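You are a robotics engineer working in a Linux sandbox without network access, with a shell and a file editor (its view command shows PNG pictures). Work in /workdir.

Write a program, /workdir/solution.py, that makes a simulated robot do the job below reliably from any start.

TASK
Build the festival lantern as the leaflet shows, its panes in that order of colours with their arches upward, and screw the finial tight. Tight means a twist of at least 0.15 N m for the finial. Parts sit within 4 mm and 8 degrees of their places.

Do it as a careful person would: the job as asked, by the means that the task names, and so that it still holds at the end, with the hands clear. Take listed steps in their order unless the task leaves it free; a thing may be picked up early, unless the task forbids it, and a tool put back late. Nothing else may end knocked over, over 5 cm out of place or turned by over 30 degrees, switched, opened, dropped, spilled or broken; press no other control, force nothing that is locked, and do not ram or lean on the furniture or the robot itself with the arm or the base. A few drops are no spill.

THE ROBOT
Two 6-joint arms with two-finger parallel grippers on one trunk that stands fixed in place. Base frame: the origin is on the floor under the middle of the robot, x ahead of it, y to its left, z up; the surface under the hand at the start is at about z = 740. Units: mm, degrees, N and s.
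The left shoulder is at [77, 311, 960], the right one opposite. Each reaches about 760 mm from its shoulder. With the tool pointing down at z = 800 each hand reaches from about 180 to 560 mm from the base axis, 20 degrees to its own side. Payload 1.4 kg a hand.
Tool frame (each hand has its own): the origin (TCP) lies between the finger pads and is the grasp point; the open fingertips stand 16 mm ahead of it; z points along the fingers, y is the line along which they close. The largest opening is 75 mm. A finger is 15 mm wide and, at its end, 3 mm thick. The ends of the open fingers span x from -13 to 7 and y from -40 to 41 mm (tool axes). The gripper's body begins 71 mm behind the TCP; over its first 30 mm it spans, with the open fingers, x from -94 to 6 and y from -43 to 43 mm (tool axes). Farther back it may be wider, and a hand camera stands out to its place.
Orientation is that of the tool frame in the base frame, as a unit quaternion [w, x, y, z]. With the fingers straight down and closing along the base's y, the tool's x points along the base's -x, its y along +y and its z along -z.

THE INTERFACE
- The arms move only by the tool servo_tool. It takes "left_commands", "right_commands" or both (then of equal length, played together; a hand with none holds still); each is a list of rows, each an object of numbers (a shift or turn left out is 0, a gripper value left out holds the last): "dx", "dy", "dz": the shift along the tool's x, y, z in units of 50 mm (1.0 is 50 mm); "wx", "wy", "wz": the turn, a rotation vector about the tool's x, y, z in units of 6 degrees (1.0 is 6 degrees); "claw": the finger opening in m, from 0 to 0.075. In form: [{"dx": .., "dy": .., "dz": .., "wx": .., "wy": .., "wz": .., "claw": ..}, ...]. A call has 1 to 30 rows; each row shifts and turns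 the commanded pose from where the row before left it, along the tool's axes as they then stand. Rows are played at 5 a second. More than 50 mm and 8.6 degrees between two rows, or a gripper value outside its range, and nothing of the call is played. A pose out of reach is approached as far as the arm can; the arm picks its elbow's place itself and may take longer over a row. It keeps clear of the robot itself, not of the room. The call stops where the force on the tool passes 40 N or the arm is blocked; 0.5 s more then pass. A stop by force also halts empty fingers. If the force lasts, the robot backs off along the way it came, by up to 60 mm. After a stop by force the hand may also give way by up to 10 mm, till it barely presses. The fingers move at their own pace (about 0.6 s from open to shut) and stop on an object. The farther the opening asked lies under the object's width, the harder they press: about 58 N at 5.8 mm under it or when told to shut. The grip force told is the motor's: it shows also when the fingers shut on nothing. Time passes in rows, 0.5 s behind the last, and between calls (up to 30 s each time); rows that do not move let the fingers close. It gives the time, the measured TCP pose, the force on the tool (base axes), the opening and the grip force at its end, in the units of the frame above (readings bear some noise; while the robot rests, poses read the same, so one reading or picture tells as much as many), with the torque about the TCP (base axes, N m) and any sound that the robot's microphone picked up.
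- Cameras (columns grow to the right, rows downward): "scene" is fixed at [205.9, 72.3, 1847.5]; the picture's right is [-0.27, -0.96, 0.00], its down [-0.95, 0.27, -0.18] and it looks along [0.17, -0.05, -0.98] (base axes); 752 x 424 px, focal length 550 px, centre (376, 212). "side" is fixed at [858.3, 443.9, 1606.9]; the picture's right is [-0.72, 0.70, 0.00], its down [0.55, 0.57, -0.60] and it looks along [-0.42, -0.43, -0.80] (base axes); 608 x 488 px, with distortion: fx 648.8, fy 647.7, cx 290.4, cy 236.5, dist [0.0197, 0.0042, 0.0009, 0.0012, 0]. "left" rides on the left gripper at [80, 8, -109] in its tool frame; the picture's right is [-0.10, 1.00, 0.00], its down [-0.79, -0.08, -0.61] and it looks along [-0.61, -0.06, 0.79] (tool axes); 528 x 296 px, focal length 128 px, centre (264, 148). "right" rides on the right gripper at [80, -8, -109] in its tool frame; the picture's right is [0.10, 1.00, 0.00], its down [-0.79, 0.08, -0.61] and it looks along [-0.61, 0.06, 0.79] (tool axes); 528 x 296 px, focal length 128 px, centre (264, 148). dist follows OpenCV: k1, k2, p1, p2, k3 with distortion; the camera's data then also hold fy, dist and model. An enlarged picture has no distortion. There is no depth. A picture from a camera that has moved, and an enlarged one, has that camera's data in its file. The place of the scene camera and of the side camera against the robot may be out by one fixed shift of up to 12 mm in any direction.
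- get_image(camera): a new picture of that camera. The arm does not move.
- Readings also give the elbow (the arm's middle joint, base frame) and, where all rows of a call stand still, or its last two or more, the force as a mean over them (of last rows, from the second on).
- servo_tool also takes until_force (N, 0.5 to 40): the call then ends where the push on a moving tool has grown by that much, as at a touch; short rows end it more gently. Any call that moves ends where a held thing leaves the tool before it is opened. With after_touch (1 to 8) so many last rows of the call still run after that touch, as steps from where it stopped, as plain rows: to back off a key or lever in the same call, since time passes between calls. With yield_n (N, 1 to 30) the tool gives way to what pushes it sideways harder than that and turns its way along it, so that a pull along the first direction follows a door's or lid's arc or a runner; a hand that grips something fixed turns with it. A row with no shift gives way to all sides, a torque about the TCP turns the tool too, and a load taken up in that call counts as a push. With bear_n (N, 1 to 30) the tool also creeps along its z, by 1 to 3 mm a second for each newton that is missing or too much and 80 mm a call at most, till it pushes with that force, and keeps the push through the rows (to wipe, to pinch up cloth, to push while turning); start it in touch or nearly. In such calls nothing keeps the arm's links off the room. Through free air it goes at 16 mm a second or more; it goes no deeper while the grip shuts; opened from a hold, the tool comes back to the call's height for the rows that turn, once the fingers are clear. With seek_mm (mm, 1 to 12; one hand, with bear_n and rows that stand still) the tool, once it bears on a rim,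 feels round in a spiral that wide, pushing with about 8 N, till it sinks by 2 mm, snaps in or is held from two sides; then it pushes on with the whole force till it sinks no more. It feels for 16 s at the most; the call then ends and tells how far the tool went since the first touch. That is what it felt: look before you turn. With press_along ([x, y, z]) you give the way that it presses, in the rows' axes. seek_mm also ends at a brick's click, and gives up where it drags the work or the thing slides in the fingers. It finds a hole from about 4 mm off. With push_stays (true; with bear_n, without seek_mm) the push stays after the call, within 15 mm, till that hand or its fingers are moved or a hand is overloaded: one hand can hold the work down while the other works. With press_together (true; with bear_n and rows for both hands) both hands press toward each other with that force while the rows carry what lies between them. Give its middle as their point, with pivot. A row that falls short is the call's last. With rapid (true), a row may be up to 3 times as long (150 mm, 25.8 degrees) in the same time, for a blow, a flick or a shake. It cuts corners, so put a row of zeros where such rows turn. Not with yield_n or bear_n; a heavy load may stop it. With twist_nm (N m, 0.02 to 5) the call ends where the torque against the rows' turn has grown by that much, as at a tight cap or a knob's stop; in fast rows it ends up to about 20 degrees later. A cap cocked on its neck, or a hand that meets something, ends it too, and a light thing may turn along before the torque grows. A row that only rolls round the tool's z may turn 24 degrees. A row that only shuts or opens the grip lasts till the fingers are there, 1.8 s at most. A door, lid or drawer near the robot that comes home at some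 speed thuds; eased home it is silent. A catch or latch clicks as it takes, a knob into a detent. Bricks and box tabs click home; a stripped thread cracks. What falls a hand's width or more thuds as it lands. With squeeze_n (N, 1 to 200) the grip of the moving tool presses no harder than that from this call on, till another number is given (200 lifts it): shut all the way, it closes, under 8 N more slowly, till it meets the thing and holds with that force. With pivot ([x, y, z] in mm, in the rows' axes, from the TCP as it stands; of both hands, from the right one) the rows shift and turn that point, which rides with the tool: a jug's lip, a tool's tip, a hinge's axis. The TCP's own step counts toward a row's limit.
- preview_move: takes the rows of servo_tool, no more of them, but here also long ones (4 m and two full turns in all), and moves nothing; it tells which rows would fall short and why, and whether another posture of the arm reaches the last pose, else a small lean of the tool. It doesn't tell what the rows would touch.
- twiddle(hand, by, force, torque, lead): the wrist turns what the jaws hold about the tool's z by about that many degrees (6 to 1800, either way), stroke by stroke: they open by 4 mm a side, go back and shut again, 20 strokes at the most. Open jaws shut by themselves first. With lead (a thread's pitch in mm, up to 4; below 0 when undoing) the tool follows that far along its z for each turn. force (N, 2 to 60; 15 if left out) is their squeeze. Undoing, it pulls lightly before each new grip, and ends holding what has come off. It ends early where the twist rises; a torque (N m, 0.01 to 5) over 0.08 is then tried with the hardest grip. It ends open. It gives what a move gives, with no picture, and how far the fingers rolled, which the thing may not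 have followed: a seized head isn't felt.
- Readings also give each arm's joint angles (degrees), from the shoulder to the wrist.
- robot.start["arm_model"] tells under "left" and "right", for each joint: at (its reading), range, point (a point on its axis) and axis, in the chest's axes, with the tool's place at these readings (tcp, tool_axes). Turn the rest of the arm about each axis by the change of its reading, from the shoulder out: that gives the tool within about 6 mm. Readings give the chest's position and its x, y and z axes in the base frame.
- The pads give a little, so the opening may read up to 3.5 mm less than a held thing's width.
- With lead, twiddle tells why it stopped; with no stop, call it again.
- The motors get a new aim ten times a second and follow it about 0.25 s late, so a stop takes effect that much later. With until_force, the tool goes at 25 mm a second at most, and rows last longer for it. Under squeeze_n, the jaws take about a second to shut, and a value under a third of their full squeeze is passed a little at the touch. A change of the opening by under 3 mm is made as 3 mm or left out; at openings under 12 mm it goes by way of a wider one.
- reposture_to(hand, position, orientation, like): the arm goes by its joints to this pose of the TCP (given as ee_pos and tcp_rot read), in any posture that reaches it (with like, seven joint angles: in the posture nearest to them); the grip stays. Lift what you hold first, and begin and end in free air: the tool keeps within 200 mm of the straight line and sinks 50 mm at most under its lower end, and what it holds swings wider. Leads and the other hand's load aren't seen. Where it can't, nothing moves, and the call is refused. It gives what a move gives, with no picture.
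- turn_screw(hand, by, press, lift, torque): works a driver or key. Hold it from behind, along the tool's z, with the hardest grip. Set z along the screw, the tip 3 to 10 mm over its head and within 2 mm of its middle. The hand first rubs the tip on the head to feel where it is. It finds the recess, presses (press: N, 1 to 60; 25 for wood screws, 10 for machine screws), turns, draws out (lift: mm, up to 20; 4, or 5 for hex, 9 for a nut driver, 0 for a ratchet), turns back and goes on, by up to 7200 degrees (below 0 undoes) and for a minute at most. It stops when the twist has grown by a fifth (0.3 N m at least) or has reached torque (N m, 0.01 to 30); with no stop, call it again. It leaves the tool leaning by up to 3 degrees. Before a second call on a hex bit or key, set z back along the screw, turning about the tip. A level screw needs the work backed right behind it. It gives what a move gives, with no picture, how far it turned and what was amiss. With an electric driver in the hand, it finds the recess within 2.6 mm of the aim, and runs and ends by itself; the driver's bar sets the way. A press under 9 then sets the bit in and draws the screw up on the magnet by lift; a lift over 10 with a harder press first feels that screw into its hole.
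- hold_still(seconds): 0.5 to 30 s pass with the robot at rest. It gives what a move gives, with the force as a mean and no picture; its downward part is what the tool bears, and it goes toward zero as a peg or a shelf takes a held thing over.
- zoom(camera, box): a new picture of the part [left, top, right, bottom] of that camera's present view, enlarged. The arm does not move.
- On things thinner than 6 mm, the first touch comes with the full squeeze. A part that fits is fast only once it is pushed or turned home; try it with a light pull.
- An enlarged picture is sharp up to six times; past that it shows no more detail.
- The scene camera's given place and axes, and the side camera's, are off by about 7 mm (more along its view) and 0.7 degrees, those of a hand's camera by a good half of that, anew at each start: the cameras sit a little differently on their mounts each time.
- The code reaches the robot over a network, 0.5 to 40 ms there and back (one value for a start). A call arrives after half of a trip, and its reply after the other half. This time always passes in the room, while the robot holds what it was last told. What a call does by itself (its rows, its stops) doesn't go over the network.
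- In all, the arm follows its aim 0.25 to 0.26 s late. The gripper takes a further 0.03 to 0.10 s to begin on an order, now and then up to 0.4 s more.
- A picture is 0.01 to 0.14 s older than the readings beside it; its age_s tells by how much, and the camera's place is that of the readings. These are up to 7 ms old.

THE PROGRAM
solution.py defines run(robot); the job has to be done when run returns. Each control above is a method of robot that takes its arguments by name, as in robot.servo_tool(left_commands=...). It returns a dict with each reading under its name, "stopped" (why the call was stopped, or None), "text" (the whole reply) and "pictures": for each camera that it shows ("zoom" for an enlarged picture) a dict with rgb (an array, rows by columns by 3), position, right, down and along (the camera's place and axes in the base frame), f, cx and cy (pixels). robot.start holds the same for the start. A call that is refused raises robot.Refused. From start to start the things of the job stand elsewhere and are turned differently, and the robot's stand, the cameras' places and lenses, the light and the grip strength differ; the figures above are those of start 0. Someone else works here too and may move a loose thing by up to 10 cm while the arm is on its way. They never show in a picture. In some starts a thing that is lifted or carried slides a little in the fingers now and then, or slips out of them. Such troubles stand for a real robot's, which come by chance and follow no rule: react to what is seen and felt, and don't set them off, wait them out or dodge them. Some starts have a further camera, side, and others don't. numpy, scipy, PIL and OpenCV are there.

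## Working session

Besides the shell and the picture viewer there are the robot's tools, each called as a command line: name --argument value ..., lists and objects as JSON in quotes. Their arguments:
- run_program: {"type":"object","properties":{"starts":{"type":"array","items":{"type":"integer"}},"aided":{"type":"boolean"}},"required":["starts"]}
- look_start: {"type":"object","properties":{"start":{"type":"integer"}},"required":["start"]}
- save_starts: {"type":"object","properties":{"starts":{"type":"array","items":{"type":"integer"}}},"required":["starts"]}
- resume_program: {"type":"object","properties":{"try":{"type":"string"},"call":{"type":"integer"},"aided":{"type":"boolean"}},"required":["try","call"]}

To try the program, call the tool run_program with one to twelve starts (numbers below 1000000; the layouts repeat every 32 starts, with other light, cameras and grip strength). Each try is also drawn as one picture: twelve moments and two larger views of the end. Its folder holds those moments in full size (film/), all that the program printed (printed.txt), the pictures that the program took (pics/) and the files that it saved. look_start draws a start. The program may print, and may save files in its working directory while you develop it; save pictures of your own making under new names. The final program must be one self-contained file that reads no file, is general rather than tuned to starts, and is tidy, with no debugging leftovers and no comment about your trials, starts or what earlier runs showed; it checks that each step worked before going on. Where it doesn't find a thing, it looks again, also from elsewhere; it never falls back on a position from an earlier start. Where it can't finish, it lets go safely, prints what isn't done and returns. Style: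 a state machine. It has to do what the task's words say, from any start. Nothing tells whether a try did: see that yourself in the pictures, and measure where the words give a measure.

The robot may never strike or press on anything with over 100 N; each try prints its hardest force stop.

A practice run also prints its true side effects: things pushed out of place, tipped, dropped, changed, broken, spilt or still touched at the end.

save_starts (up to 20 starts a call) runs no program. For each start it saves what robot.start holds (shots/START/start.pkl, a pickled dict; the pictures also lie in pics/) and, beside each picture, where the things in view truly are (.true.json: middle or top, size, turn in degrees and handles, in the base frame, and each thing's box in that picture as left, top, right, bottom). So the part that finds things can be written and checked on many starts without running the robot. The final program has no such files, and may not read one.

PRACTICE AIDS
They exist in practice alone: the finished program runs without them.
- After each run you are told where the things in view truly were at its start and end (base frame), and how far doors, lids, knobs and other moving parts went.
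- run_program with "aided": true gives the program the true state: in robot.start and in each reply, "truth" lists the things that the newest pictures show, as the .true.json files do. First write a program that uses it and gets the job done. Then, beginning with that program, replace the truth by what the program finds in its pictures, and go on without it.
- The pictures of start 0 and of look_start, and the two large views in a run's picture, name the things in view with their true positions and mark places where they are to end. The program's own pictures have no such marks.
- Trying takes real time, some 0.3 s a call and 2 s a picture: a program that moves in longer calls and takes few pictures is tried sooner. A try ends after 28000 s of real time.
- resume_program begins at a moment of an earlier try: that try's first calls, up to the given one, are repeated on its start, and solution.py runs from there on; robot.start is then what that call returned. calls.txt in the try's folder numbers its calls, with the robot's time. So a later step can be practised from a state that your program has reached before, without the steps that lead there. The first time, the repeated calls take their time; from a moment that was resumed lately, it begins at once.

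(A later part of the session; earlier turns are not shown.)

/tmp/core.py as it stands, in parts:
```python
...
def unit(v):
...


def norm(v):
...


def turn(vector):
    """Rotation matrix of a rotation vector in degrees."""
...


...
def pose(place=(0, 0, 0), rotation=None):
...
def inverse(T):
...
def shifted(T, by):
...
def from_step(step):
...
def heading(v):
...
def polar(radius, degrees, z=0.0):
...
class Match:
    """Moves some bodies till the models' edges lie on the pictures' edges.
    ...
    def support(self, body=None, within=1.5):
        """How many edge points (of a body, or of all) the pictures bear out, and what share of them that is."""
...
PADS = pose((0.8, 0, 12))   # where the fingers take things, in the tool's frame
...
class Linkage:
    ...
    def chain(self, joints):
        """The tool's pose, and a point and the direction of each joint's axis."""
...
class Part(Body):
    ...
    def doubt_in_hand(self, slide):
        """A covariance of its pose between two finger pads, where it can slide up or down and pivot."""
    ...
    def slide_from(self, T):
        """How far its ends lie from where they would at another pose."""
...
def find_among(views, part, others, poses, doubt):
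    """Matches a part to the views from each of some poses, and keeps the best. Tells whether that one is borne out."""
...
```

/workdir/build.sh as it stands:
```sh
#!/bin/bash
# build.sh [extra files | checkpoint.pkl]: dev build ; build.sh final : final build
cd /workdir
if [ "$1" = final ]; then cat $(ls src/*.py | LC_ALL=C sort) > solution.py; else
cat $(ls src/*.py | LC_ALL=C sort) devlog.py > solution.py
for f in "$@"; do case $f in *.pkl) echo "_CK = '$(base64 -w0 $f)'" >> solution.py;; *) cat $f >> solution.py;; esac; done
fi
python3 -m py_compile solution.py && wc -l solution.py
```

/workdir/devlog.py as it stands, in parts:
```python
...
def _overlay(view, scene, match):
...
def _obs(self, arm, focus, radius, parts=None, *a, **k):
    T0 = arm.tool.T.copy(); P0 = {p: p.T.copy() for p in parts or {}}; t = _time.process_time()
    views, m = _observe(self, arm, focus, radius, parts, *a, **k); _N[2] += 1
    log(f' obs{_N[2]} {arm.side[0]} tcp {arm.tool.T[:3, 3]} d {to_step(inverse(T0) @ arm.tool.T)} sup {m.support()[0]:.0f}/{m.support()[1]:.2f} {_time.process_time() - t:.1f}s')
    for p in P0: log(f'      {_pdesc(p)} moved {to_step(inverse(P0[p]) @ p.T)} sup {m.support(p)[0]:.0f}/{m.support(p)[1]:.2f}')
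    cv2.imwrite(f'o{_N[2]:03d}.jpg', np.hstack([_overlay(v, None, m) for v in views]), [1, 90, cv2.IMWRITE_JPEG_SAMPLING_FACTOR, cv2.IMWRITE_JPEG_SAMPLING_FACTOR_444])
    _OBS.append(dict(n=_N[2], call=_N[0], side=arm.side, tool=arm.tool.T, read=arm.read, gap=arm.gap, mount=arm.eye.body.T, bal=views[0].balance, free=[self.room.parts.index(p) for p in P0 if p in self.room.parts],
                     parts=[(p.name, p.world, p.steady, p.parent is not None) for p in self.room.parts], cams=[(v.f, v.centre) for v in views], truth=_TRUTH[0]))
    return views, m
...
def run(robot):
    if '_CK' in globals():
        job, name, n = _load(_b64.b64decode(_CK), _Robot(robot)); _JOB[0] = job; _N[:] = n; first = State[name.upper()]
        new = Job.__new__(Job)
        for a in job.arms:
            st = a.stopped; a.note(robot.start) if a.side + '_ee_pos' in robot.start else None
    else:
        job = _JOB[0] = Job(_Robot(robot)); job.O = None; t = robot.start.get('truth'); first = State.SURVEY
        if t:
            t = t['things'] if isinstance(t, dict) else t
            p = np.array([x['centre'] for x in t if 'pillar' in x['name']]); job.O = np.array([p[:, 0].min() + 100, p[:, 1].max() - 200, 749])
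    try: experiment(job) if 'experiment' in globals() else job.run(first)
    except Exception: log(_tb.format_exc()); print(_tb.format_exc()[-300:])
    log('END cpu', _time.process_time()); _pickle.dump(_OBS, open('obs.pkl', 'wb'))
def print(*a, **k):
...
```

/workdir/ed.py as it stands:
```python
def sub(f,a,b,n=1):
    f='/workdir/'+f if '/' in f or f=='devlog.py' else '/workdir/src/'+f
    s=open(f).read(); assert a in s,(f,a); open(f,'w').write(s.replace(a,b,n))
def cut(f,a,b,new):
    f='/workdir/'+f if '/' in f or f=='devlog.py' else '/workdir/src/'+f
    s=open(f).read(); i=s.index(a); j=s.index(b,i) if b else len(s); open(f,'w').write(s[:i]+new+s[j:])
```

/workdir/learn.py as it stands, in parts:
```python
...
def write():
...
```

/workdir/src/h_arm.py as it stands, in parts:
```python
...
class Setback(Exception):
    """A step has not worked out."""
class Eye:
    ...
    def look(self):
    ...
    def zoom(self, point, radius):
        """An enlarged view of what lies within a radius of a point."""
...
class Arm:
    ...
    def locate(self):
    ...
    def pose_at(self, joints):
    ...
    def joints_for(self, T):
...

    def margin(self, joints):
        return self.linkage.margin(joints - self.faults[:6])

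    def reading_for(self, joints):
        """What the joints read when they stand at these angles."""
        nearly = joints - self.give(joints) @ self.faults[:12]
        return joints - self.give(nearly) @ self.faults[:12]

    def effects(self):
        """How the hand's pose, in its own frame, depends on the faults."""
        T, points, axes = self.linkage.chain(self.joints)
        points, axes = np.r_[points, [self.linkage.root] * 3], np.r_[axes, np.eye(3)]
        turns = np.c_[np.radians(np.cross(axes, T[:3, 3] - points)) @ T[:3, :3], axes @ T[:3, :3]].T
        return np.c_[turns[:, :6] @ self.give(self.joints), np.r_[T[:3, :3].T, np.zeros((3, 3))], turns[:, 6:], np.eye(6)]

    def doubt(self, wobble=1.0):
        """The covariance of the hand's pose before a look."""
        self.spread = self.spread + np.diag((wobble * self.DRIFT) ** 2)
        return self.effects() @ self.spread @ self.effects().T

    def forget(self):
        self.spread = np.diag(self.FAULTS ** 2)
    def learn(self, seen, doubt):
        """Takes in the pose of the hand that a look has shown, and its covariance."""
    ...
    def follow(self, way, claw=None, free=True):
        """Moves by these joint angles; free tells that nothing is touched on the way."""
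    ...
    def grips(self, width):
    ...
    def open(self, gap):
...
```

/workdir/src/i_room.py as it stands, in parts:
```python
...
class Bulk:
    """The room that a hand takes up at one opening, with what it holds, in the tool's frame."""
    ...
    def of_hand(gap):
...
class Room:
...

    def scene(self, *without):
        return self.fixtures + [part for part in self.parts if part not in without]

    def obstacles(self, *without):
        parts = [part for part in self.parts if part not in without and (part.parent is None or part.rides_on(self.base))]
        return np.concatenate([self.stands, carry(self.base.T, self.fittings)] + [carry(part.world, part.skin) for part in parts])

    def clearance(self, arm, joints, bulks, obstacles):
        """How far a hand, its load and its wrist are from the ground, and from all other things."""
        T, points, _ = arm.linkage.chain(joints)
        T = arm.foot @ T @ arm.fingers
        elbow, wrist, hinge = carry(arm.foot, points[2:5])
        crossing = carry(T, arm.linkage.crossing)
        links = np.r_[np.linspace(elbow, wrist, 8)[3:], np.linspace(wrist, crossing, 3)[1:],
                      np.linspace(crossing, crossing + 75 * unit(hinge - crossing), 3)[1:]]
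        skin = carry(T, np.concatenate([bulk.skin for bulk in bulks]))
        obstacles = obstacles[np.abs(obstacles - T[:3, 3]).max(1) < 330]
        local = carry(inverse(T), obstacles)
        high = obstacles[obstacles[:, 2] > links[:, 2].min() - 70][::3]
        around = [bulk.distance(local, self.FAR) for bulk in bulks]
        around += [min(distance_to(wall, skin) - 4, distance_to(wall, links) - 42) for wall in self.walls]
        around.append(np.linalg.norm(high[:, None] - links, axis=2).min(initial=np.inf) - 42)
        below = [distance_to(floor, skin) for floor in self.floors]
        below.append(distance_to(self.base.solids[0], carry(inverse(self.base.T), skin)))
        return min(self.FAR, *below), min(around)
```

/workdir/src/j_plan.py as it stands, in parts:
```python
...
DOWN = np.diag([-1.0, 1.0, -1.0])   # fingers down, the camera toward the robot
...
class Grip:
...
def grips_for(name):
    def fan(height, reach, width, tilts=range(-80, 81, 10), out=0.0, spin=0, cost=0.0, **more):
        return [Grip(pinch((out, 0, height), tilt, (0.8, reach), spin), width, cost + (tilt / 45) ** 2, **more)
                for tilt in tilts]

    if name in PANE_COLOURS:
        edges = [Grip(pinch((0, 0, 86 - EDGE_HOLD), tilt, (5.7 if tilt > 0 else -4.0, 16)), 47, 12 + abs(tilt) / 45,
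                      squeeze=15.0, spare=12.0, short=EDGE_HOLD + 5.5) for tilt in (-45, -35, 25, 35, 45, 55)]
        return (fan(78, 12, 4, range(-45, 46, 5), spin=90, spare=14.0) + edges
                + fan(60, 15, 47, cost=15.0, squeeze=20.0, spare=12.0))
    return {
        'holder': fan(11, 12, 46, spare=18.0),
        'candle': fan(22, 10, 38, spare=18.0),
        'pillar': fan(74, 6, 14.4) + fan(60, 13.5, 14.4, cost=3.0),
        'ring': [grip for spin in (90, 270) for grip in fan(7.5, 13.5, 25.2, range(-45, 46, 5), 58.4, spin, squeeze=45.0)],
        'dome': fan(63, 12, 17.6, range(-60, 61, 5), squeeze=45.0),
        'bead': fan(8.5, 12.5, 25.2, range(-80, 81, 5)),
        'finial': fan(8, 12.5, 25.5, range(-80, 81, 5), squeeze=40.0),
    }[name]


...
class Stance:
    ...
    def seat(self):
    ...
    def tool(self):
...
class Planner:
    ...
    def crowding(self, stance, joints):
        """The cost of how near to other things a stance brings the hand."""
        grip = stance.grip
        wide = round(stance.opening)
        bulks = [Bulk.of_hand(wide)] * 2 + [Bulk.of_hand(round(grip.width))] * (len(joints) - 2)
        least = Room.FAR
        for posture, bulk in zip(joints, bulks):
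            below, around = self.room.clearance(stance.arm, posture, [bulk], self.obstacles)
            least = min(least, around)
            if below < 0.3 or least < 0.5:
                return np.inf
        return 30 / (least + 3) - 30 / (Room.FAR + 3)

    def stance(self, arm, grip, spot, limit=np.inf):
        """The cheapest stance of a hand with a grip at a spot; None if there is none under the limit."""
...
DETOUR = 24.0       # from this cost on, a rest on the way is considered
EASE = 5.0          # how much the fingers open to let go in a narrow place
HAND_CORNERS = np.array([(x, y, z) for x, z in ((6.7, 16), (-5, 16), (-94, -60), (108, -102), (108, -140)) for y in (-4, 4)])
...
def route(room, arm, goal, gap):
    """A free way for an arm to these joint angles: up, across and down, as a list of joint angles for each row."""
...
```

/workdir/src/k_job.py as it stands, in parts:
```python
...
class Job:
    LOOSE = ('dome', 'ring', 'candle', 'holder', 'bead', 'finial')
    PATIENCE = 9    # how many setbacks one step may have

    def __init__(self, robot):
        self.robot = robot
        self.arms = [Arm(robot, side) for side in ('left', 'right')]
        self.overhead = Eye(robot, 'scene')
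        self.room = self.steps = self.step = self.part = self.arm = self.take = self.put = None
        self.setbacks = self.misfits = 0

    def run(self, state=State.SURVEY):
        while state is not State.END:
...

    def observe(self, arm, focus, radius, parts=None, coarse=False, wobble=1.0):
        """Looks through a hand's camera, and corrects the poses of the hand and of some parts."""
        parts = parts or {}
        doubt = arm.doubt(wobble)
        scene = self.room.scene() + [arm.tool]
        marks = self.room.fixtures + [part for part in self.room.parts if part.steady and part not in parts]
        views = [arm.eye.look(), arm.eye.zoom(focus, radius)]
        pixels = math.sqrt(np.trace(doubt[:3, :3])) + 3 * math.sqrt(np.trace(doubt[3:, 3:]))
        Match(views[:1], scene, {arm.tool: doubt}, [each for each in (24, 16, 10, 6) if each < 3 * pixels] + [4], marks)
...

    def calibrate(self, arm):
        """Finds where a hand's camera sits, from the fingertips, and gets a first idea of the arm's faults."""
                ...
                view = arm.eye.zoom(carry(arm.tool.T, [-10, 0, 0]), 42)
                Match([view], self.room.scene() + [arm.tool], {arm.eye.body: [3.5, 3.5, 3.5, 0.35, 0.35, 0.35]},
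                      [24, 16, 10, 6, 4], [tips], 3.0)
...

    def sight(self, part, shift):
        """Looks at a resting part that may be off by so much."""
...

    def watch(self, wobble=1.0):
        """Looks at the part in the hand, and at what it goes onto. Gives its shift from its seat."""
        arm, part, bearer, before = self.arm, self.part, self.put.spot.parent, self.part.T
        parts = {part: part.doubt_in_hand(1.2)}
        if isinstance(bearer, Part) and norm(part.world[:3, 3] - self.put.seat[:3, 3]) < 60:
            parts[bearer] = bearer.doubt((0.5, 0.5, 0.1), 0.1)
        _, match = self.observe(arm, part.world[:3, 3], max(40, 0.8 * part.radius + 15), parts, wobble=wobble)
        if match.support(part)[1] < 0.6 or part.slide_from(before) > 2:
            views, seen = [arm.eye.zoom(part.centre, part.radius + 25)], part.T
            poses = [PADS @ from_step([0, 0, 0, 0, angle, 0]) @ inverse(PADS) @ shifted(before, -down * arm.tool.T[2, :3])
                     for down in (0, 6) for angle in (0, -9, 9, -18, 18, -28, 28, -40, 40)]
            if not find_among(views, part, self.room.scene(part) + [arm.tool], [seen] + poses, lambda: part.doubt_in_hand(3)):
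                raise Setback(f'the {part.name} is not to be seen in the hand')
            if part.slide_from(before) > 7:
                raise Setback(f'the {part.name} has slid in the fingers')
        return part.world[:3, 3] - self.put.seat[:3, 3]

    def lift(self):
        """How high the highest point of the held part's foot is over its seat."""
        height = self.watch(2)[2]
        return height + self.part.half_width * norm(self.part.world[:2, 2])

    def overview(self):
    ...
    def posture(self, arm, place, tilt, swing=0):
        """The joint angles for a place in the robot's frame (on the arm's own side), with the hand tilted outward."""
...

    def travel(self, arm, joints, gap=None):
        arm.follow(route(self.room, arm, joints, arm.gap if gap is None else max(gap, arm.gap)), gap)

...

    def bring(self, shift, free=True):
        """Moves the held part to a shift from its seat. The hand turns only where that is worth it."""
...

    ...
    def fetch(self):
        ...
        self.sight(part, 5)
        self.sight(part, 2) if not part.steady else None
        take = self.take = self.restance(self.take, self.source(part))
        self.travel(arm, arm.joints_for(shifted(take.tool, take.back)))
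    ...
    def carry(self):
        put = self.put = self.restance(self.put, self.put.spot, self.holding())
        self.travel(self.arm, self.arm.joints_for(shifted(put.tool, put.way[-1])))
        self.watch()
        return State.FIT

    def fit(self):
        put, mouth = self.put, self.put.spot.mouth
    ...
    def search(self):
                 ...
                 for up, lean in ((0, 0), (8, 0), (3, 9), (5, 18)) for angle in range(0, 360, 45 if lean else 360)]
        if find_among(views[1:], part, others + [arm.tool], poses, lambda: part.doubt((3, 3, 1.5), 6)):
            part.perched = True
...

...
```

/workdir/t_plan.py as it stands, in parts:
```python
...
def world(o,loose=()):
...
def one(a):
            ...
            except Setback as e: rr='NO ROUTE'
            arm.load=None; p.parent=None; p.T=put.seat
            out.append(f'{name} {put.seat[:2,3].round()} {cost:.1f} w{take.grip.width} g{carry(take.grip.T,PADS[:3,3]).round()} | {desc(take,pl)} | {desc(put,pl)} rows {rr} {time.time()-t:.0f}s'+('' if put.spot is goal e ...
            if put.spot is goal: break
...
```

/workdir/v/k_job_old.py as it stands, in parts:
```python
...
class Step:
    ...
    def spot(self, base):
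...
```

```bash
cd /workdir; python3 - <<'E'
from ed import *
# planner
sub('j_plan.py',"wide = round(stance.opening)\n","wide = round(grip.width if stance.short else stance.opening)    # the pillars give way by that little\n")
sub('j_plan.py',"EASE = 5.0 ","EASE = 3.0 ")
sub('j_plan.py',"tilts=range(-80, 81, 10), out","tilts=range(-140, 141, 10), out")
sub('j_plan.py',"cost + (tilt / 45) ** 2, **more)","cost + min(abs(tilt) / 45, 2) ** 2, **more)")
sub('j_plan.py',"fan(8, 12.5, 25.5, range(-80, 81, 5), squeeze=40.0)","fan(8, 12.5, 25.5, range(-140, 141, 5), squeeze=40.0)")
sub('j_plan.py',"fan(8.5, 12.5, 25.2, range(-80, 81, 5))","fan(8.5, 12.5, 25.2, range(-140, 141, 5))")
# arms: bones
sub('h_arm.py',"    def margin(self, joints):\n        return self.linkage.margin(joints - self.faults[:6])\n",
'''    def margin(self, joints):
        return self.linkage.margin(joints - self.faults[:6])

    def bones(self, joints):
        """The tool's pose at these joint angles, and points along the middle of the forearm and the wrist."""
        T, points, _ = self.linkage.chain(joints)
        T = self.foot @ T @ self.fingers
        elbow, wrist, hinge = carry(self.foot, points[2:5])
        crossing = carry(T, self.linkage.crossing)
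        return T, np.r_[np.linspace(elbow, wrist, 8)[3:], np.linspace(wrist, crossing, 3)[1:],
                        np.linspace(crossing, crossing + 75 * unit(hinge - crossing), 3)[1:]]

    def distance(self, way, other):
        """How near to the other arm this one comes along a way, from middle to middle."""
        def points(arm, joints):
            T, links = arm.bones(joints)
            return np.r_[links, carry(T, [(0, 0, 0), (-70, 0, -80), (-20, 0, -80), (-45, 0, -160), (80, 0, -120)])]

        theirs = points(other, other.joints)
        return min(np.linalg.norm(points(self, joints)[:, None] - theirs, axis=2).min() for joints in way)
''')
cut('i_room.py',"        T, points, _ = arm.linkage.chain(joints)\n","        skin = carry(T, np.conc","        T, links = arm.bones(joints)\n")
open('src/j_plan.py','a').write('''

def lookout(room, arm, worker):
    """Joint angles from which an arm's camera sees the lantern, clear of the arm that works there; or None."""
    home = heading(carry(arm.foot, arm.linkage.root))
    bulks, obstacles = [Bulk.of_hand(75)], room.obstacles()
    for far, aside, tilt in itertools.product((320, 370, 430), (15, 0, 30, 45, 60), (25, 15, 35)):
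        azimuth = home - aside * arm.outward
        rotation = turn([0, 0, azimuth + 180]) @ DOWN @ turn([0, -tilt, 0])
        joints = arm.joints_for(pose(polar(far, azimuth, 260) - rotation @ arm.eye.body.T[:3, 3], rotation))
        if (arm.margin(joints) > 5 and arm.distance([joints], worker) > ELBOW_ROOM + 30
                and min(room.clearance(arm, joints, bulks, obstacles)) > 20):
            return joints
    return None
''')
sub('j_plan.py',"EASE = 3.0 ","ELBOW_ROOM = 140.0  # how far the two arms keep apart, from middle to middle\nEASE = 3.0 ")
# job
sub('k_job.py',"    PATIENCE = 9    # how many setbacks one step may have\n","    PATIENCE = 9    # how many setbacks one step may have\n    witness = None\n")
cut('k_job.py',"    def observe(self","    def calibrate",'''    def scene(self, *without):
        return self.room.scene(*without) + [arm.tool for arm in self.arms]

    def onlookers(self, arm, point):
        """The arms whose cameras have a near view of a point: this one, and the other if it watches the lantern."""
        return [arm] + [self.witness] * (self.witness not in (None, arm) and norm(point[:2]) < 130)

    def observe(self, arm, focus, radius, parts=None, coarse=False, wobble=1.0):
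        """Looks through the hands' cameras, and corrects the poses of the hands and of some parts."""
        parts, base = parts or {}, self.room.base
        doubt, scene, onlookers = arm.doubt(wobble), self.scene(), self.onlookers(arm, focus)
        marks = self.room.fixtures + [part for part in self.room.parts if part.steady and part not in parts]
        views = [arm.eye.look()] + [each.eye.zoom(focus, radius) for each in onlookers]
        pixels = math.sqrt(np.trace(doubt[:3, :3])) + 3 * math.sqrt(np.trace(doubt[3:, 3:]))
        Match(views[:1], scene, {arm.tool: doubt}, [each for each in (24, 16, 10, 6) if each < 3 * pixels] + [4], marks)
        if coarse:
            Match(views[1:], scene, parts, [20, 14, 9], list(parts), 4.0)
        if Match(views[:1], scene, {base: [1, 1, 0.01, 0.01, 0.01, 1]}, [4], [base]).support()[1] < 0.6:
            Match(views[:1], scene, {base: [15, 15, 0.01, 0.01, 0.01, 8]}, [24, 16, 10, 6, 4], [base])
        free = {arm.tool: doubt, base: [0.5, 0.5, 0.01, 0.01, 0.01, 0.3], **parts}
        free.update({each.tool: [0.2, 0.2, 0.2, 0.04, 0.04, 0.04] for each in onlookers[1:]})
        match = Match(views, scene, free, [7, 5, 4], marks + list(parts))
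        arm.learn(arm.tool.T, match.doubt(arm.tool))
        return views, match

''')
sub('k_job.py',"Match([view], self.room.scene() + [arm.tool],","Match([view], self.scene(),")
cut('k_job.py',"    def watch(self","    def lift",'''    def watch(self, wobble=1.0):
        """Looks at the part in the hand, and at what it goes onto. Gives its shift from its seat."""
        arm, part, bearer, before = self.arm, self.part, self.put.spot.parent, self.part.T
        onlookers = self.onlookers(arm, part.centre)
        parts = {part: part.doubt_in_hand(1.2 * len(onlookers))}
        if isinstance(bearer, Part) and norm(part.world[:3, 3] - self.put.seat[:3, 3]) < 60:
            parts[bearer] = bearer.doubt((0.5, 0.5, 0.1), 0.1)
        _, match = self.observe(arm, part.world[:3, 3], max(40, 0.8 * part.radius + 15), parts, wobble=wobble)
        if not arm.grips(self.put.grip.width):
            raise Setback(f'the {part.name} has left the fingers')
        edge_on = self.put.grip.width < 10 and len(onlookers) == 1
        if not edge_on and (match.support(part)[1] < 0.6 or part.slide_from(before) > 2):
            views, seen = [each.eye.zoom(part.centre, part.radius + 25) for each in onlookers], part.T
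            poses = [PADS @ from_step([0, 0, 0, 0, angle, 0]) @ inverse(PADS) @ shifted(before, -down * arm.tool.T[2, :3])
                     for down in (0, 6) for angle in (0, -9, 9, -18, 18, -28, 28, -40, 40)]
            if not find_among(views, part, self.scene(part), [seen] + poses, lambda: part.doubt_in_hand(3)):
                raise Setback(f'the {part.name} is not to be seen in the hand')
            if part.slide_from(before) > 7:
                raise Setback(f'the {part.name} has slid in the fingers')
        return part.world[:3, 3] - self.put.seat[:3, 3]

''')
cut('k_job.py',"    def travel(self","    def bring",'''    def partner(self, arm):
        return self.arms[arm is self.arms[0]]

    def travel(self, arm, joints, gap=None):
        way = route(self.room, arm, joints, arm.gap if gap is None else max(gap, arm.gap))
        if arm is self.arm and self.witness and arm.distance(way, self.witness) < ELBOW_ROOM:
            self.park(self.witness)
        arm.follow(way, gap)

    def park(self, arm):
        joints = self.posture(arm, (190, 500, 1000), 0)
        if arm is self.witness:
            self.witness = None
        if np.abs(joints - arm.joints).max() > 6:
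            self.travel(arm, joints)

    def employ(self, arm):
        """Makes an arm the one that works."""
        for each in self.arms:
            if not each.ready:
                self.park(self.partner(each))
                self.calibrate(each)
        if arm is not self.arm:
            self.park(self.partner(arm))
            self.arm, self.witness = arm, None

    def post_witness(self):
        """Brings the other hand's camera to where it sees the work from the side."""
        other = self.partner(self.arm)
        joints = None if self.witness else lookout(self.room, other, self.arm)
        if joints is not None:
            self.travel(other, joints, 75)
            for wobble in (3, 1):
                self.observe(other, np.zeros(3), 110, wobble=wobble)
            self.witness = other

''')
sub('k_job.py',"        self.sight(part, 2) if not part.steady else None\n","        if not part.steady:\n            self.sight(part, 2)\n")
sub('k_job.py',"put.way[-1])))\n        self.watch()\n","put.way[-1])))\n        if put.spot.parent:\n            self.post_witness()\n        self.watch()\n")
sub('k_job.py',"self.put = None\n","self.put = self.asides = None\n")
sub('k_job.py',"others + [arm.tool], poses","self.scene(part), poses")
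sub('devlog.py',"np.hstack([_overlay(v, None, m) for v in views])","np.hstack([_overlay(v, None, m) for v in views])")
E
cat >> t_plan.py <<'E'
E
sed -i 's/^    for a in arms: a.board=B; a.locate()/    for a in arms: a.board=B; a.locate()/' t_plan.py
python3 - <<'E'
import re
s=open('/workdir/t_plan.py').read()
s=s.replace("            arm.load=None; p.parent=None; p.T=put.seat\n","            arm.load=None; p.parent=None; p.T=put.seat; arm.joints=arm.joints_for(shifted(put.tool,put.way[-1])); w=arms[arm is arms[0]]; j=lookout(room,w,arm); rr=f'{rr} look '+('NONE' if j is None else str(carry(w.pose_at(j),w.eye.body.T[:3,3])[:2].round()))\n")
open('/workdir/t_plan.py','w').write(s)
E
time python3 t_plan.py 33 35 38 39 2>&1 | cut -c1-150 | head -70
```

```text
== (465, 20)
pink [ 29. -50.] 12.1 w4 g[ 0.  0. 78.] | l t45 c3.7 m24 clr25.0,25.0 | l t45 c7.4 m14 clr25.0,4.4 rows 33 look [-257. -345.] 1s
green [57.  0.] 8.5 w4 g[ 0.  0. 78.] | l t35 c2.7 m29 clr25.0,25.0 | l t35 c5.2 m17 clr25.0,6.0 rows 48 look [-191. -257.] 1s
blue [-29. -49.] 3.9 w4 g[ 0.  0. 78.] | l t20 c1.8 m39 clr25.0,25.0 | l t20 c2.0 m27 clr25.0,13.2 rows 35 look [-221. -297.] 1s
blue [29. 50.] 4.4 w4 g[ 0.  0. 78.] | l t20 c2.4 m26 clr25.0,25.0 | l t20 c1.8 m30 clr25.0,13.2 rows 25 look [-191. -257.] 1s
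green [-57.   0.] 5.2 w4 g[ 0.  0. 78.] | l t20 c2.9 m25 clr25.0,25.0 | l t20 c2.1 m37 clr25.0,13.1 rows 31 look [-221. -297.] 1s
pink [-29.  50.] 4.9 w4 g[ 0.  0. 78.] | l t15 c2.2 m29 clr25.0,25.0 | l t15 c2.6 m34 clr25.0,11.6 rows 31 look [-118. -297.] 1s
ring [0. 0.] 2.6 w25.2 g[58. -1.  9.] | r t30 c0.8 m52 clr3.0,20.0 | r t30 c1.3 m36 clr25.0,17.2 rows 17 look [-207.  244.] 1s
dome [0. 0.] 2.2 w17.6 g[ 0.  0. 63.] | r t36 c0.6 m52 clr25.0,25.0 | r t35 c1.0 m34 clr25.0,25.0 rows 22 look [-207.  244.] 1s
bead [0. 0.] 4.1 w25.2 g[-0.  0.  9.] | r t33 c1.0 m30 clr2.4,25.0 | r t35 c2.5 m33 clr25.0,11.4 rows 19 look [-207.  244.] 1s
finial [0. 0.] 6.7 w25.5 g[-0.  0.  8.] | r t42 c3.3 m23 clr4.1,25.0 | r t50 c2.2 m47 clr25.0,9.1 rows 25 look [-207.  244.] 1s
== (565, 70)
green [57.  0.] 21.3 w47 g[-0.  0. 88.] | l t55 c0.8 m54 clr25.0,23.3 | l t55 c7.3 m36 clr25.0,0.6 rows 32 look [-232. -288.] 1s
pink [ 29. -50.] 22.6 w47 g[ 1.  0. 88.] | l t45 c0.8 m41 clr25.0,23.3 | l t45 c8.8 m22 clr25.0,0.6 rows 31 look [-200. -249.] 1s
blue [29. 50.] 5.6 w4 g[ 0.  0. 78.] | l t30 c2.1 m40 clr25.0,25.0 | l t30 c3.1 m22 clr25.0,8.3 rows 37 look [-200. -249.] 1s
blue [-29. -49.] 6.9 w4 g[ 0.  0. 78.] | l t25 c3.4 m21 clr25.0,25.0 | l t25 c3.1 m18 clr25.0,10.4 rows 37 look [-232. -288.] 1s
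pink [-29.  50.] 22.0 w47 g[ 2.  0. 88.] | l t35 c1.3 m27 clr25.0,23.2 | l t35 c7.8 m35 clr25.0,0.4 rows 28 look [-200. -249.] 0s
green [-57.   0.] 20.9 w47 g[ 1.  0. 88.] | l t45 c0.7 m43 clr25.0,25.0 | l t45 c7.1 m49 clr25.0,0.4 rows 31 look [-149. -339.] 1s
ring [0. 0.] 4.0 w25.2 g[58. -1.  9.] | r t45 c0.9 m50 clr2.0,24.1 | r t45 c2.0 m24 clr25.0,15.6 rows 19 look [-247.  203.] 1s
dome [0. 0.] 3.7 w17.6 g[ 0.  0. 63.] | r t48 c0.9 m34 clr25.0,25.0 | r t50 c1.5 m23 clr25.0,25.0 rows 24 look [-247.  203.] 0s
bead [0. 0.] 4.4 w25.2 g[-0.  0.  9.] | l t53 c1.0 m30 clr1.0,25.0 | l t50 c2.2 m41 clr25.0,11.7 rows 21 look [-200. -249.] 1s
finial [0. 0.] NONE [ 173.05 -325.09    5.64] [-0.98 -0.07 -0.16]
== (515, 20)
pink [ 29. -50.] 22.3 w47 g[ 2.  0. 88.] | l t35 c0.8 m40 clr25.0,23.3 | l t35 c8.7 m15 clr25.0,0.4 rows 30 look [-205. -246.] 1s
green [57.  0.] 21.2 w47 g[ 1.  0. 88.] | l t45 c0.6 m54 clr25.0,23.3 | l t45 c7.5 m29 clr25.0,0.4 rows 28 look [-237. -284.] 1s
blue [-29. -49.] 5.0 w4 g[ 0.  0. 78.] | l t25 c2.1 m35 clr25.0,25.0 | l t25 c2.6 m23 clr25.0,10.4 rows 35 look [-237. -284.] 1s
blue [29. 50.] 5.6 w4 g[ 0.  0. 78.] | l t25 c2.8 m24 clr25.0,25.0 | l t25 c2.5 m24 clr25.0,10.4 rows 25 look [-205. -246.] 1s
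green [-57.   0.] 5.0 w4 g[ 0.  0. 78.] | l t20 c2.2 m32 clr25.0,25.0 | l t20 c2.6 m26 clr25.0,13.1 rows 43 look [-156. -336.] 1s
pink [-29.  50.] 10.5 w4 g[ 0.  0. 78.] | l t30 c6.7 m11 clr25.0,25.0 | l t30 c3.4 m32 clr25.0,8.2 rows 25 look [-135. -290.] 1s
ring [0. 0.] 2.9 w25.2 g[58. -1.  9.] | r t35 c0.7 m50 clr2.2,25.0 | r t35 c1.5 m31 clr25.0,17.2 rows 16 look [-220.  233.] 1s
dome [0. 0.] 2.6 w17.6 g[ 0.  0. 63.] | r t43 c0.7 m45 clr25.0,25.0 | r t45 c0.9 m36 clr25.0,25.0 rows 24 look [-220.  233.] 0s
bead [0. 0.] 8.6 w25.2 g[-0.  0.  9.] | l t25 c3.9 m13 clr1.1,10.0 | l t30 c4.3 m20 clr25.0,11.7 rows 21 look [-205. -246.] 1s
finial [0. 0.] 5.7 w25.5 g[-0.  0.  8.] | r t22 c1.4 m42 clr3.3,22.8 | r t70 c1.9 m56 clr25.0,10.1 rows 28 look [-220.  233.] 2s
== (515, -80)
pink [ 29. -50.] 6.8 w4 g[ 0.  0. 78.] | r t45 c2.2 m21 clr25.0,25.0 | r t45 c3.7 m52 clr25.0,4.3 rows 31 look [-184.  262.] 1s
green [57.  0.] 22.4 w47 g[-0.  0. 88.] | l t55 c0.7 m59 clr25.0,23.4 | l t55 c8.5 m19 clr25.0,0.6 rows 27 look [-280. -242.] 1s
blue [-29. -49.] 7.7 w4 g[ 0.  0. 78.] | l t40 c2.7 m33 clr25.0,25.0 | l t40 c4.2 m22 clr25.0,5.1 rows 33 look [-280. -242.] 1s
blue [29. 50.] 7.7 w4 g[ 0.  0. 78.] | l t35 c3.4 m21 clr25.0,25.0 | l t35 c3.7 m22 clr25.0,6.0 rows 32 look [-242. -209.] 1s
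green [-57.   0.] 7.7 w4 g[ 0.  0. 78.] | l t30 c2.9 m25 clr25.0,25.0 | l t30 c4.3 m16 clr25.0,8.1 rows 32 look [ -23. -319.] 1s
pink [-29.  50.] 21.1 w47 g[ 2.  0. 88.] | l t35 c0.7 m44 clr25.0,25.0 | l t35 c7.6 m32 clr25.0,0.4 rows 24 look [-242. -209.] 0s
ring [0. 0.] 2.4 w25.2 g[58.  1.  9.] | r t30 c0.7 m58 clr2.3,25.0 | r t30 c1.3 m38 clr25.0,17.2 rows 18 look [-213.  303.] 1s
dome [0. 0.] 2.6 w17.6 g[ 0.  0. 63.] | r t46 c0.9 m34 clr25.0,25.0 | r t45 c0.7 m47 clr25.0,25.0 rows 24 look [-184.  262.] 0s
bead [0. 0.] 4.3 w25.2 g[-0.  0.  9.] | l t53 c0.6 m49 clr0.5,25.0 | l t50 c2.4 m32 clr25.0,11.0 rows 17 look [-242. -209.] 1s
finial [-146. -111.] 33.4 w25.5 g[-0.  0.  8.] | r t42 c7.6 m25 clr1.4,1.3 | r t46 c2.4 m26 clr2.0,25.0 rows 28 look [-184.  262.] 4s REST
finial [0. 0.] 7.4 w25.5 g[-0.  0.  8.] | r t21 c1.7 m49 clr0.8,13.5 | r t85 c2.2 m31 clr25.0,10.9 rows 28 look [-184.  262.] 6s
real	0m23.684s
user	0m38.442s
sys	0m0.206s
```

```bash
cd /workdir; python3 - <<'E'
from ed import *
sub('devlog.py',"if '_CK' in globals():","if '_CK' in globals() and robot.start.get('time_s', 0) > 1:")
E
sed -n 420,426p runs/019_start1/calls.txt | cut -c1-150; ./build.sh runs/019_start1/ck0423_choose.pkl
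```

```text
420 349.9 s get_image
421 349.9 s zoom
422 350.6 s get_image
423 350.6 s zoom
424 358.3 s servo_tool
425 358.3 s get_image
426 358.3 s zoom
2001 solution.py
```

resume_program --try "019_start1" --call 423 --aided true

```text
start 1: the program ran to its end; ended at 435 s after 117 calls; force stops 0; side effects: none; picture: runs/020_start1/film.png
truly, at the start (base frame, mm): lantern pillar middle [365.0, 165.0, 802.0], turned -90.0 degrees; lantern pane middle [365.0, 292.0, 792.0], turned -90.0 degrees; lantern pillar middle [440.0, 165.0, 802.0], turned -90.0 degrees; lantern pane middle [440.0, 372.0, 792.0], turned -90.0 degrees; lantern pillar middle [515.0, 165.0, 802.0], turned -90.0 degrees; lantern pane middle [440.0, 292.0, 792.0], turned -90.0 degrees; lantern pillar middle [365.0, 220.0, 802.0], turned -90.0 degrees; lantern pane middle [515.0, 372.0, 792.0], turned -90.0 degrees; lantern pillar middle [440.0, 220.0, 802.0], turned -90.0 degrees; lantern pane middle [515.0, 292.0, 792.0], turned -90.0 degrees; lantern pillar middle [515.0, 220.0, 802.0], turned -90.0 degrees; lantern pane middle [365.0, 372.0, 792.0], turned -90.0 degrees; candle holder middle [267.0, -12.0, 757.0], turned 91.0 degrees; battery candle middle [245.0, -304.0, 770.0], turned -90.0 degrees; roof ring middle [519.0, -204.0, 755.0], turned 5.0 degrees; lantern dome middle [474.0, -363.0, 794.0], turned -86.0 degrees
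truly, at the end (base frame, mm): lantern pillar middle [518.0, -17.0, 818.0], turned -82.0 degrees; lantern pane middle [363.0, 292.0, 792.0], turned -90.0 degrees; lantern pillar middle [513.0, 42.0, 823.0], turned -141.0 degrees; lantern pane middle [440.0, 372.0, 792.0], turned -90.0 degrees; lantern pillar middle [437.0, 36.0, 778.0], turned -34.0 degrees; lantern pane middle [440.0, 292.0, 792.0], turned -90.0 degrees; lantern pillar middle [469.0, -43.0, 823.0], turned -67.0 degrees; lantern pane middle [569.0, -15.0, 751.0], turned 168.0 degrees; lantern pillar middle [404.0, -100.0, 756.0], turned -28.0 degrees; lantern pane middle [515.0, 292.0, 792.0], turned -90.0 degrees; lantern pillar middle [422.0, 366.0, 757.0], turned 1.0 degrees; lantern pane middle [363.0, 372.0, 792.0], turned -90.0 degrees; candle holder middle [460.0, 17.0, 773.0], turned 142.0 degrees; battery candle middle [460.0, 17.0, 799.0], turned -153.0 degrees; roof ring middle [519.0, -204.0, 755.0], turned 5.0 degrees; lantern dome middle [474.0, -363.0, 794.0], turned -86.0 degrees
Not done: pink, green, blue, blue, green, pink, ring, dome, bead, finial
```

```bash
cd /workdir; python3 st.py 020; cut -c1-200 runs/020_start1/log.txt | head -70
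```

```text
020_start1 [ 540  420.0] pil (478 heard: thud, thud) <482 check pink does not sit in its place> <492 plan no hand can bring pink to its place> <498 plan no hand can bring pink to its place> <504 plan no hand can bring pink to its place> <510 plan no hand can bring pink to its place> <516 plan no hand can bring pink to its place> <522 plan no hand can bring pink to its place> <528 plan no hand can bring pink to its place> <534 plan no hand can bring pink to its place> <540 plan no hand can bring pink to its place> GIVEUP
[ 423  349.9] STATE choose pillar
[ 423  349.9] STATE plan pink
[ 423  349.9]    take l at [ 50. 352.   0.] tilt45 w4 c3.8 q[  3.  49.  72.  62. 135.  95.] | put l at [ 29. -50.  16.] tilt45 w4 c7.0 q[ 47.  59.  49.  59. 133.  72.]
[ 423  349.9] STATE fetch pink
[ 424  357.9]    play l n29 claw 18.0  tcp [ 50.24 331.91 155.98] err [ 0.32 -1.3  -1.48] 0.33 F [-1.5  0.1 -1.1] M [-0.03  0.   -0.01] gap 16.8
[ 426  357.9]  obs130 l tcp [ 49.61 332.68 157.19] d [-1.4   0.63 -0.3  -0.19 -0.09  0.21] sup 451/0.91 0.4s
[ 426  357.9]       pink [ 49.99 352.02   0.01] ax[-0.01  0.12] | est-true [-0.01  0.11  0.01] tilt 0 moved [-0.01  0.02  0.01 -0.12 -0.01 -0.17] sup 30/0.85
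[ 427  360.1]    play l n6 claw None  tcp [ 49.32 332.95 117.89] err [-0.45  0.03  0.83] 0.20 F [-0.2 -0.2  0.7] M [ 0.02  0.03 -0.01] gap 16.8
[ 429  360.1]  obs131 l tcp [ 48.58 332.84 118.22] d [-0.16  0.74 -0.31 -0.13  0.03  0.19] sup 503/0.90 0.4s
[ 429  360.1]       pink [ 50.03 352.04   0.01] ax[-0.04  0.19] | est-true [0.01 0.18 0.01] tilt 0 moved [ 0.04  0.02  0.01 -0.08 -0.03  0.04] sup 32/0.80
[ 430  362.4]    play l n6 claw None  tcp [ 50.78 343.86  85.99] err [ 0.67 -1.64 -1.03] 0.35 F [-2.   1.4  0.1] M [-0.04  0.05 -0.01] gap 16.8
[ 432  362.4]  obs132 l tcp [ 50.85 344.62  85.93] d [-0.5  -0.07  0.58 -0.02  0.08 -0.09] sup 534/0.86 0.3s
[ 432  362.4]       pink [ 50.09 352.03   0.01] ax[-0.    0.16] | est-true [0.09 0.15 0.01] tilt 0 moved [ 0.06 -0.01 -0.    0.03  0.03  0.12] sup 23/0.67
[ 433  365.1]    play l n6 claw 0 {'squeeze_n': 30.0} tcp [ 51.46 345.13  85.23] err [ 1.28 -1.14 -1.72] 0.35 F [-0.3  0.9  0.4] M [-0.01 -0.03 -0.05] gap 3.2
[ 434  366.6]    play l n5 claw None  tcp [ 52.96 346.2  101.92] err [ 1.67 -0.57 -1.27] 0.26 F [ 2.5  0.3 -0.7] M [ 0.02  0.   -0.01] gap 3.2
[ 435  368.1]    play l n5 claw None  tcp [ 51.68 345.32 117.3 ] err [ 0.37 -1.   -2.82] 0.54 F [ 0.2 -0.4 -0.9] M [ 0.   -0.02  0.02] gap 3.2
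[ 437  368.1]  obs133 l tcp [ 51.57 345.73 116.6 ] d [ 0.2   0.11  0.79 -0.11  0.01  0.03] sup 471/0.77 0.3s
[ 437  368.1]       pink [ 51.63 353.51  31.61] ax[-0.04 -0.49] | est-true [ 1.6   0.14 -0.4 ] tilt 0 moved [-0.08  0.84  0.22  0.63  0.05 -0.02] sup 5/0.09
[ 437  368.1] STATE carry pink
[ 439  376.9]    play l n35 claw None  tcp [ 14.22 -36.62 121.04] err [ 0.04 -0.11  0.41] 0.22 F [ 0.1 -0.1  0.9] M [-0.02 -0.02  0.04] gap 3.2
[ 440  381.8]    play r n21 claw 75  tcp [-188.76 -251.71  193.58] err [-0.67 -0.07  1.07] 0.27 F [ 0.9 -0.5  0.6] M [-0.01  0.02  0.02] gap 74.8
[ 442  381.8]  obs134 r tcp [-189.64 -251.48  192.69] d [0.67 0.85 0.68 0.13 0.03 0.14] sup 693/0.73 0.7s
[ 444  381.8]  obs135 r tcp [-189.74 -251.35  192.65] d [-0.02  0.15  0.05  0.01 -0.01  0.  ] sup 690/0.73 0.5s
[ 447  381.8]  obs136 l tcp [ 13.69 -37.08 121.16] d [ 0.41 -0.13 -0.56  0.18  0.14  0.05] sup 1690/0.74 0.9s
[ 447  381.8]       pink [ 17.78 -33.07  37.05] ax[ 0.85 -0.1 ] | est-true [-0.59 -0.15  1.05] tilt 1 moved [-1.88 -0.85  1.   -0.24  0.84 -0.42] sup 106/0.72
[ 449  381.8] STATE fit pink
[ 450  386.0]    play l n2 claw None  tcp [ 14.65 -37.42 119.36] err [-0.67  0.02 -0.58] 0.10 F [-1.5  1.3 -0.2] M [-0.01  0.01 -0.04] gap 3.2
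[ 453  386.0]  obs137 l tcp [ 14.5  -37.96 119.29] d [ 0.34 -0.39 -0.24  0.17  0.05  0.2 ] sup 1669/0.74 1.0s
[ 453  386.0]       pink [ 19.2  -33.51  35.07] ax[-0.23 -0.36] | est-true [ 0.03 -0.78  1.07] tilt 1 moved [-0.02 -0.15  0.19  0.02 -0.13  0.13] sup 113/0.75
[ 454  388.7]    play l n6 claw None  tcp [ 25.14 -53.86 115.51] err [ 0.05 -0.39 -0.56] 0.36 F [-1.2  0.6 -1.7] M [ 0.01  0.02 -0.02] gap 3.2
[ 457  388.7]  obs138 l tcp [ 25.79 -53.12 115.46] d [-0.65  0.32  0.69 -0.13 -0.16 -0.16] sup 1448/0.75 0.9s
[ 457  388.7]       pink [ 29.8  -49.2   30.48] ax[0.17 0.04] | est-true [-1.08 -1.17 -0.52] tilt 1 moved [-0.09 -1.   -0.75 -0.63  0.    0.09] sup 41/0.83
[ 458  390.6]    play l n2 claw None  tcp [ 25.89 -53.22 115.86] err [ 0.4  -0.29 -1.23] 0.36 F [-0.7  1.6 -0.2] M [ 0.07 -0.04 -0.01] gap 3.2
[ 461  390.6]  obs139 l tcp [ 25.84 -53.44 115.95] d [ 0.05 -0.17 -0.17 -0.   -0.02  0.01] sup 1483/0.77 0.9s
[ 461  390.6]       pink [ 29.99 -49.48  31.38] ax[0.05 0.01] | est-true [-0.97 -0.47  0.38] tilt 1 moved [ 0.04  0.12  0.4   0.1  -0.04  0.06] sup 44/0.87
[ 462  392.5]    play l n2 claw None  tcp [ 24.34 -53.35 115.54] err [-0.8  -0.11 -2.61] 0.63 F [-1.1  0.5  0. ] M [0.02 0.03 0.03] gap 3.2
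[ 465  392.5]  obs140 l tcp [ 24.25 -53.11 115.04] d [ 0.31  0.26  0.39 -0.09  0.03  0.02] sup 1496/0.77 1.0s
[ 465  392.5]       pink [ 28.43 -48.71  30.29] ax[-0.05 -0.31] | est-true [-0.61 -0.94  0.29] tilt 1 moved [ 0.01  0.39 -0.17  0.35 -0.03  0.02] sup 40/0.91
[ 466  394.4]    play l n2 claw None  tcp [ 24.96 -53.81 116.44] err [-0.4  -0.41 -0.34] 0.39 F [-0.9  1.6 -0.7] M [0.03 0.01 0.01] gap 3.2
[ 469  394.4]  obs141 l tcp [ 25.15 -54.08 116.89] d [-0.34 -0.33 -0.3   0.07  0.01 -0.01] sup 1446/0.74 0.9s
[ 469  394.4]       pink [ 29.3  -50.09  32.13] ax[-0.04 -0.02] | est-true [-0.74 -1.1   0.13] tilt 1 moved [ 0.01 -0.32 -0.01 -0.21 -0.03  0.06] sup 43/0.84
[ 470  396.6]    play l n4 claw None  tcp [ 25.18 -53.43 109.2 ] err [-0.66 -0.19 -0.68] 0.51 F [ 0.3 -0.2  0.5] M [ 0.    0.03 -0.01] gap 3.2
[ 473  396.6]  obs142 l tcp [ 24.73 -53.6  108.77] d [ 0.63  0.09 -0.02 -0.06  0.01  0.04] sup 1464/0.76 1.0s
[ 473  396.6]       pink [ 28.85 -49.28  24.43] ax[-0.08 -0.24] | est-true [-1.21 -0.46  0.43] tilt 1 moved [-0.04  0.12  0.41  0.13  0.    0.01] sup 33/0.85
[ 474  398.9]    play l n4 claw None  tcp [ 25.41 -53.08 100.39] err [-0.33  0.34  1.64] 0.40 F [ 0.2 -1.3  3.3] M [0.   0.03 0.01] gap 3.2
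[ 477  398.9]  obs143 l tcp [ 24.75 -53.58 100.89] d [ 0.25 -0.11 -0.94  0.    0.01  0.03] sup 1374/0.71 1.0s
[ 477  398.9]       pink [ 29.56 -48.88  17.1 ] ax[-0.54 -0.52] | est-true [-0.85 -0.27  1.1 ] tilt 0 moved [-0.06  0.21  0.52  0.14  0.05 -0.  ] sup 32/0.95
[ 477  398.9] STATE release pink
[ 478  401.2]    TEXT heard: thud, thud
[ 478  401.2]    play l n3 claw 18.0  tcp [ 25.45 -53.05  99.59] err [0.39 0.85 0.34] 0.47 F [ 0.7 -0.8  0.9] M [ 0.02 -0.01  0.01] gap 18.4
[ 479  402.7]    play l n5 claw None  tcp [ 15.16 -58.9  129.59] err [-0.6  -0.36 -2.43] 0.42 F [ 0.4  1.1 -0.6] M [-0.04  0.03 -0.02] gap 18.4
[ 479  402.7] STATE check pink
[ 482  402.7]  obs144 l tcp [ 17.05 -56.8  128.26] d [-0.98  0.83  2.85 -0.33 -0.03 -0.12] sup 994/0.49 1.0s
[ 482  402.7]       pink [ 30.33 -52.19  15.5 ] ax[-1.87  3.27] | est-true [-75.08 -14.73  56.4 ] tilt 90 moved [ 3.09 -0.04 -0.57 -0.05 -3.75 -0.01] sup 5/0.19
[ 482  402.7] SETBACK check the pink does not sit in its place
[ 482  402.7] PRINT Setback: the pink does not sit in its place
[ 482  402.7] STATE recover pink
[ 482  402.7] STATE recover pink
[ 482  402.7] STATE search pink
[ 485  402.7]  obs145 l tcp [ 16.85 -57.26 128.28] d [ 0.28 -0.29 -0.3   0.12  0.    0.04] sup 1058/0.52 0.9s
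[ 487  415.0]    play l n40 claw None  tcp [-272.37  480.54  245.07] err [ 0.94 -1.18 -0.28] 0.35 F [ 0.6  0.8 -0.1] M [0.01 0.01 0.02] gap 18.4
[ 488  420.0]    play r n21 claw None  tcp [-269.84 -509.07  252.41] err [ 0.56 -0.66  1.2 ] 0.41 F [-0.7  0.9 -0.4] M [-0.01 -0.02  0.03] gap 74.8
[ 492  420.0] STATE plan pink
[ 492  420.0] SETBACK plan no hand can bring the pink to its place
[ 492  420.0] PRINT Setback: no hand can bring the pink to its place
[ 492  420.0] STATE recover pink
[ 492  420.0] STATE recover pink
[ 492  420.0] STATE search pink
[ 494  420.0]  obs146 l tcp [-271.13  482.42  245.71] d [-2.26  0.1  -0.64 -0.   -0.31  0.09] sup 213/0.79 0.3s
[ 498  420.0] STATE plan pink
```

```bash
cd /workdir
cat > solution.py <<'E'
def run(robot):
    out=[]
    def go(n,claw=None,**k):
        rows=[{} for _ in range(n)]
        if claw is not None: rows[0]['claw']=claw/1000
        r=robot.servo_tool(left_commands=rows,**k)
        h=[l for l in r['text'].split('\n') if 'heard' in l]
        out.append(f"{claw}:{r['left_finger_gap']},{r['left_ft_force'][2]:.0f}"+(' '+h[0] if h else '')+(' '+r['stopped'] if r['stopped'] else ''))
        return h or r['stopped']
    go(3)
    for i in range(25):
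        if go(3,18): break
        if go(6,0,squeeze_n=30): break
    print(i,' | '.join(out)[-700:])
    robot.get_image(camera='right')
E
```

```text
(no output)
```

resume_program --try "020_start1" --call 477

```text
start 1: the program ran to its end; ended at 406 s after 5 calls; force stops 1, the hardest at 46 N; side effects: none; picture: runs/021_start1/film.png
truly, at the start (base frame, mm): lantern pillar middle [365.0, 165.0, 802.0], turned -90.0 degrees; lantern pane middle [365.0, 292.0, 792.0], turned -90.0 degrees; lantern pillar middle [440.0, 165.0, 802.0], turned -90.0 degrees; lantern pane middle [440.0, 372.0, 792.0], turned -90.0 degrees; lantern pillar middle [515.0, 165.0, 802.0], turned -90.0 degrees; lantern pane middle [440.0, 292.0, 792.0], turned -90.0 degrees; lantern pillar middle [365.0, 220.0, 802.0], turned -90.0 degrees; lantern pane middle [515.0, 372.0, 792.0], turned -90.0 degrees; lantern pillar middle [440.0, 220.0, 802.0], turned -90.0 degrees; lantern pane middle [515.0, 292.0, 792.0], turned -90.0 degrees; lantern pillar middle [515.0, 220.0, 802.0], turned -90.0 degrees; lantern pane middle [365.0, 372.0, 792.0], turned -90.0 degrees; candle holder middle [267.0, -12.0, 757.0], turned 91.0 degrees; battery candle middle [245.0, -304.0, 770.0], turned -90.0 degrees; roof ring middle [519.0, -204.0, 755.0], turned 5.0 degrees; lantern dome middle [474.0, -363.0, 794.0], turned -86.0 degrees
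truly, at the end (base frame, mm): lantern pillar middle [524.0, -19.0, 818.0], turned -142.0 degrees; lantern pane middle [365.0, 292.0, 792.0], turned -90.0 degrees; lantern pillar middle [499.0, 118.0, 770.0], turned 34.0 degrees; lantern pane middle [440.0, 372.0, 792.0], turned -90.0 degrees; lantern pillar middle [625.0, 90.0, 747.0], turned 159.0 degrees; lantern pane middle [440.0, 292.0, 792.0], turned -90.0 degrees; lantern pillar middle [465.0, -47.0, 818.0], turned -127.0 degrees; lantern pane middle [493.0, -30.0, 808.0], turned -154.0 degrees; lantern pillar middle [354.0, -100.0, 757.0], turned 135.0 degrees; lantern pane middle [515.0, 292.0, 792.0], turned -90.0 degrees; lantern pillar middle [273.0, 46.0, 68.0], turned -153.0 degrees; lantern pane middle [365.0, 372.0, 792.0], turned -90.0 degrees; candle holder middle [469.0, 19.0, 773.0], turned 138.0 degrees; battery candle middle [469.0, 18.0, 799.0], turned -156.0 degrees; roof ring middle [519.0, -204.0, 755.0], turned 5.0 degrees; lantern dome middle [474.0, -363.0, 794.0], turned -86.0 degrees
1 None:3.2,2 | 18:18.4,-0 | 0:3.2,2 | 18:18.4,-0 heard: thud, thud, thud stopped in row 3 (left hand): the force on the tool passed its limit at 46 N (the readings are from after the stop); the commanded pose is now the measured one
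```

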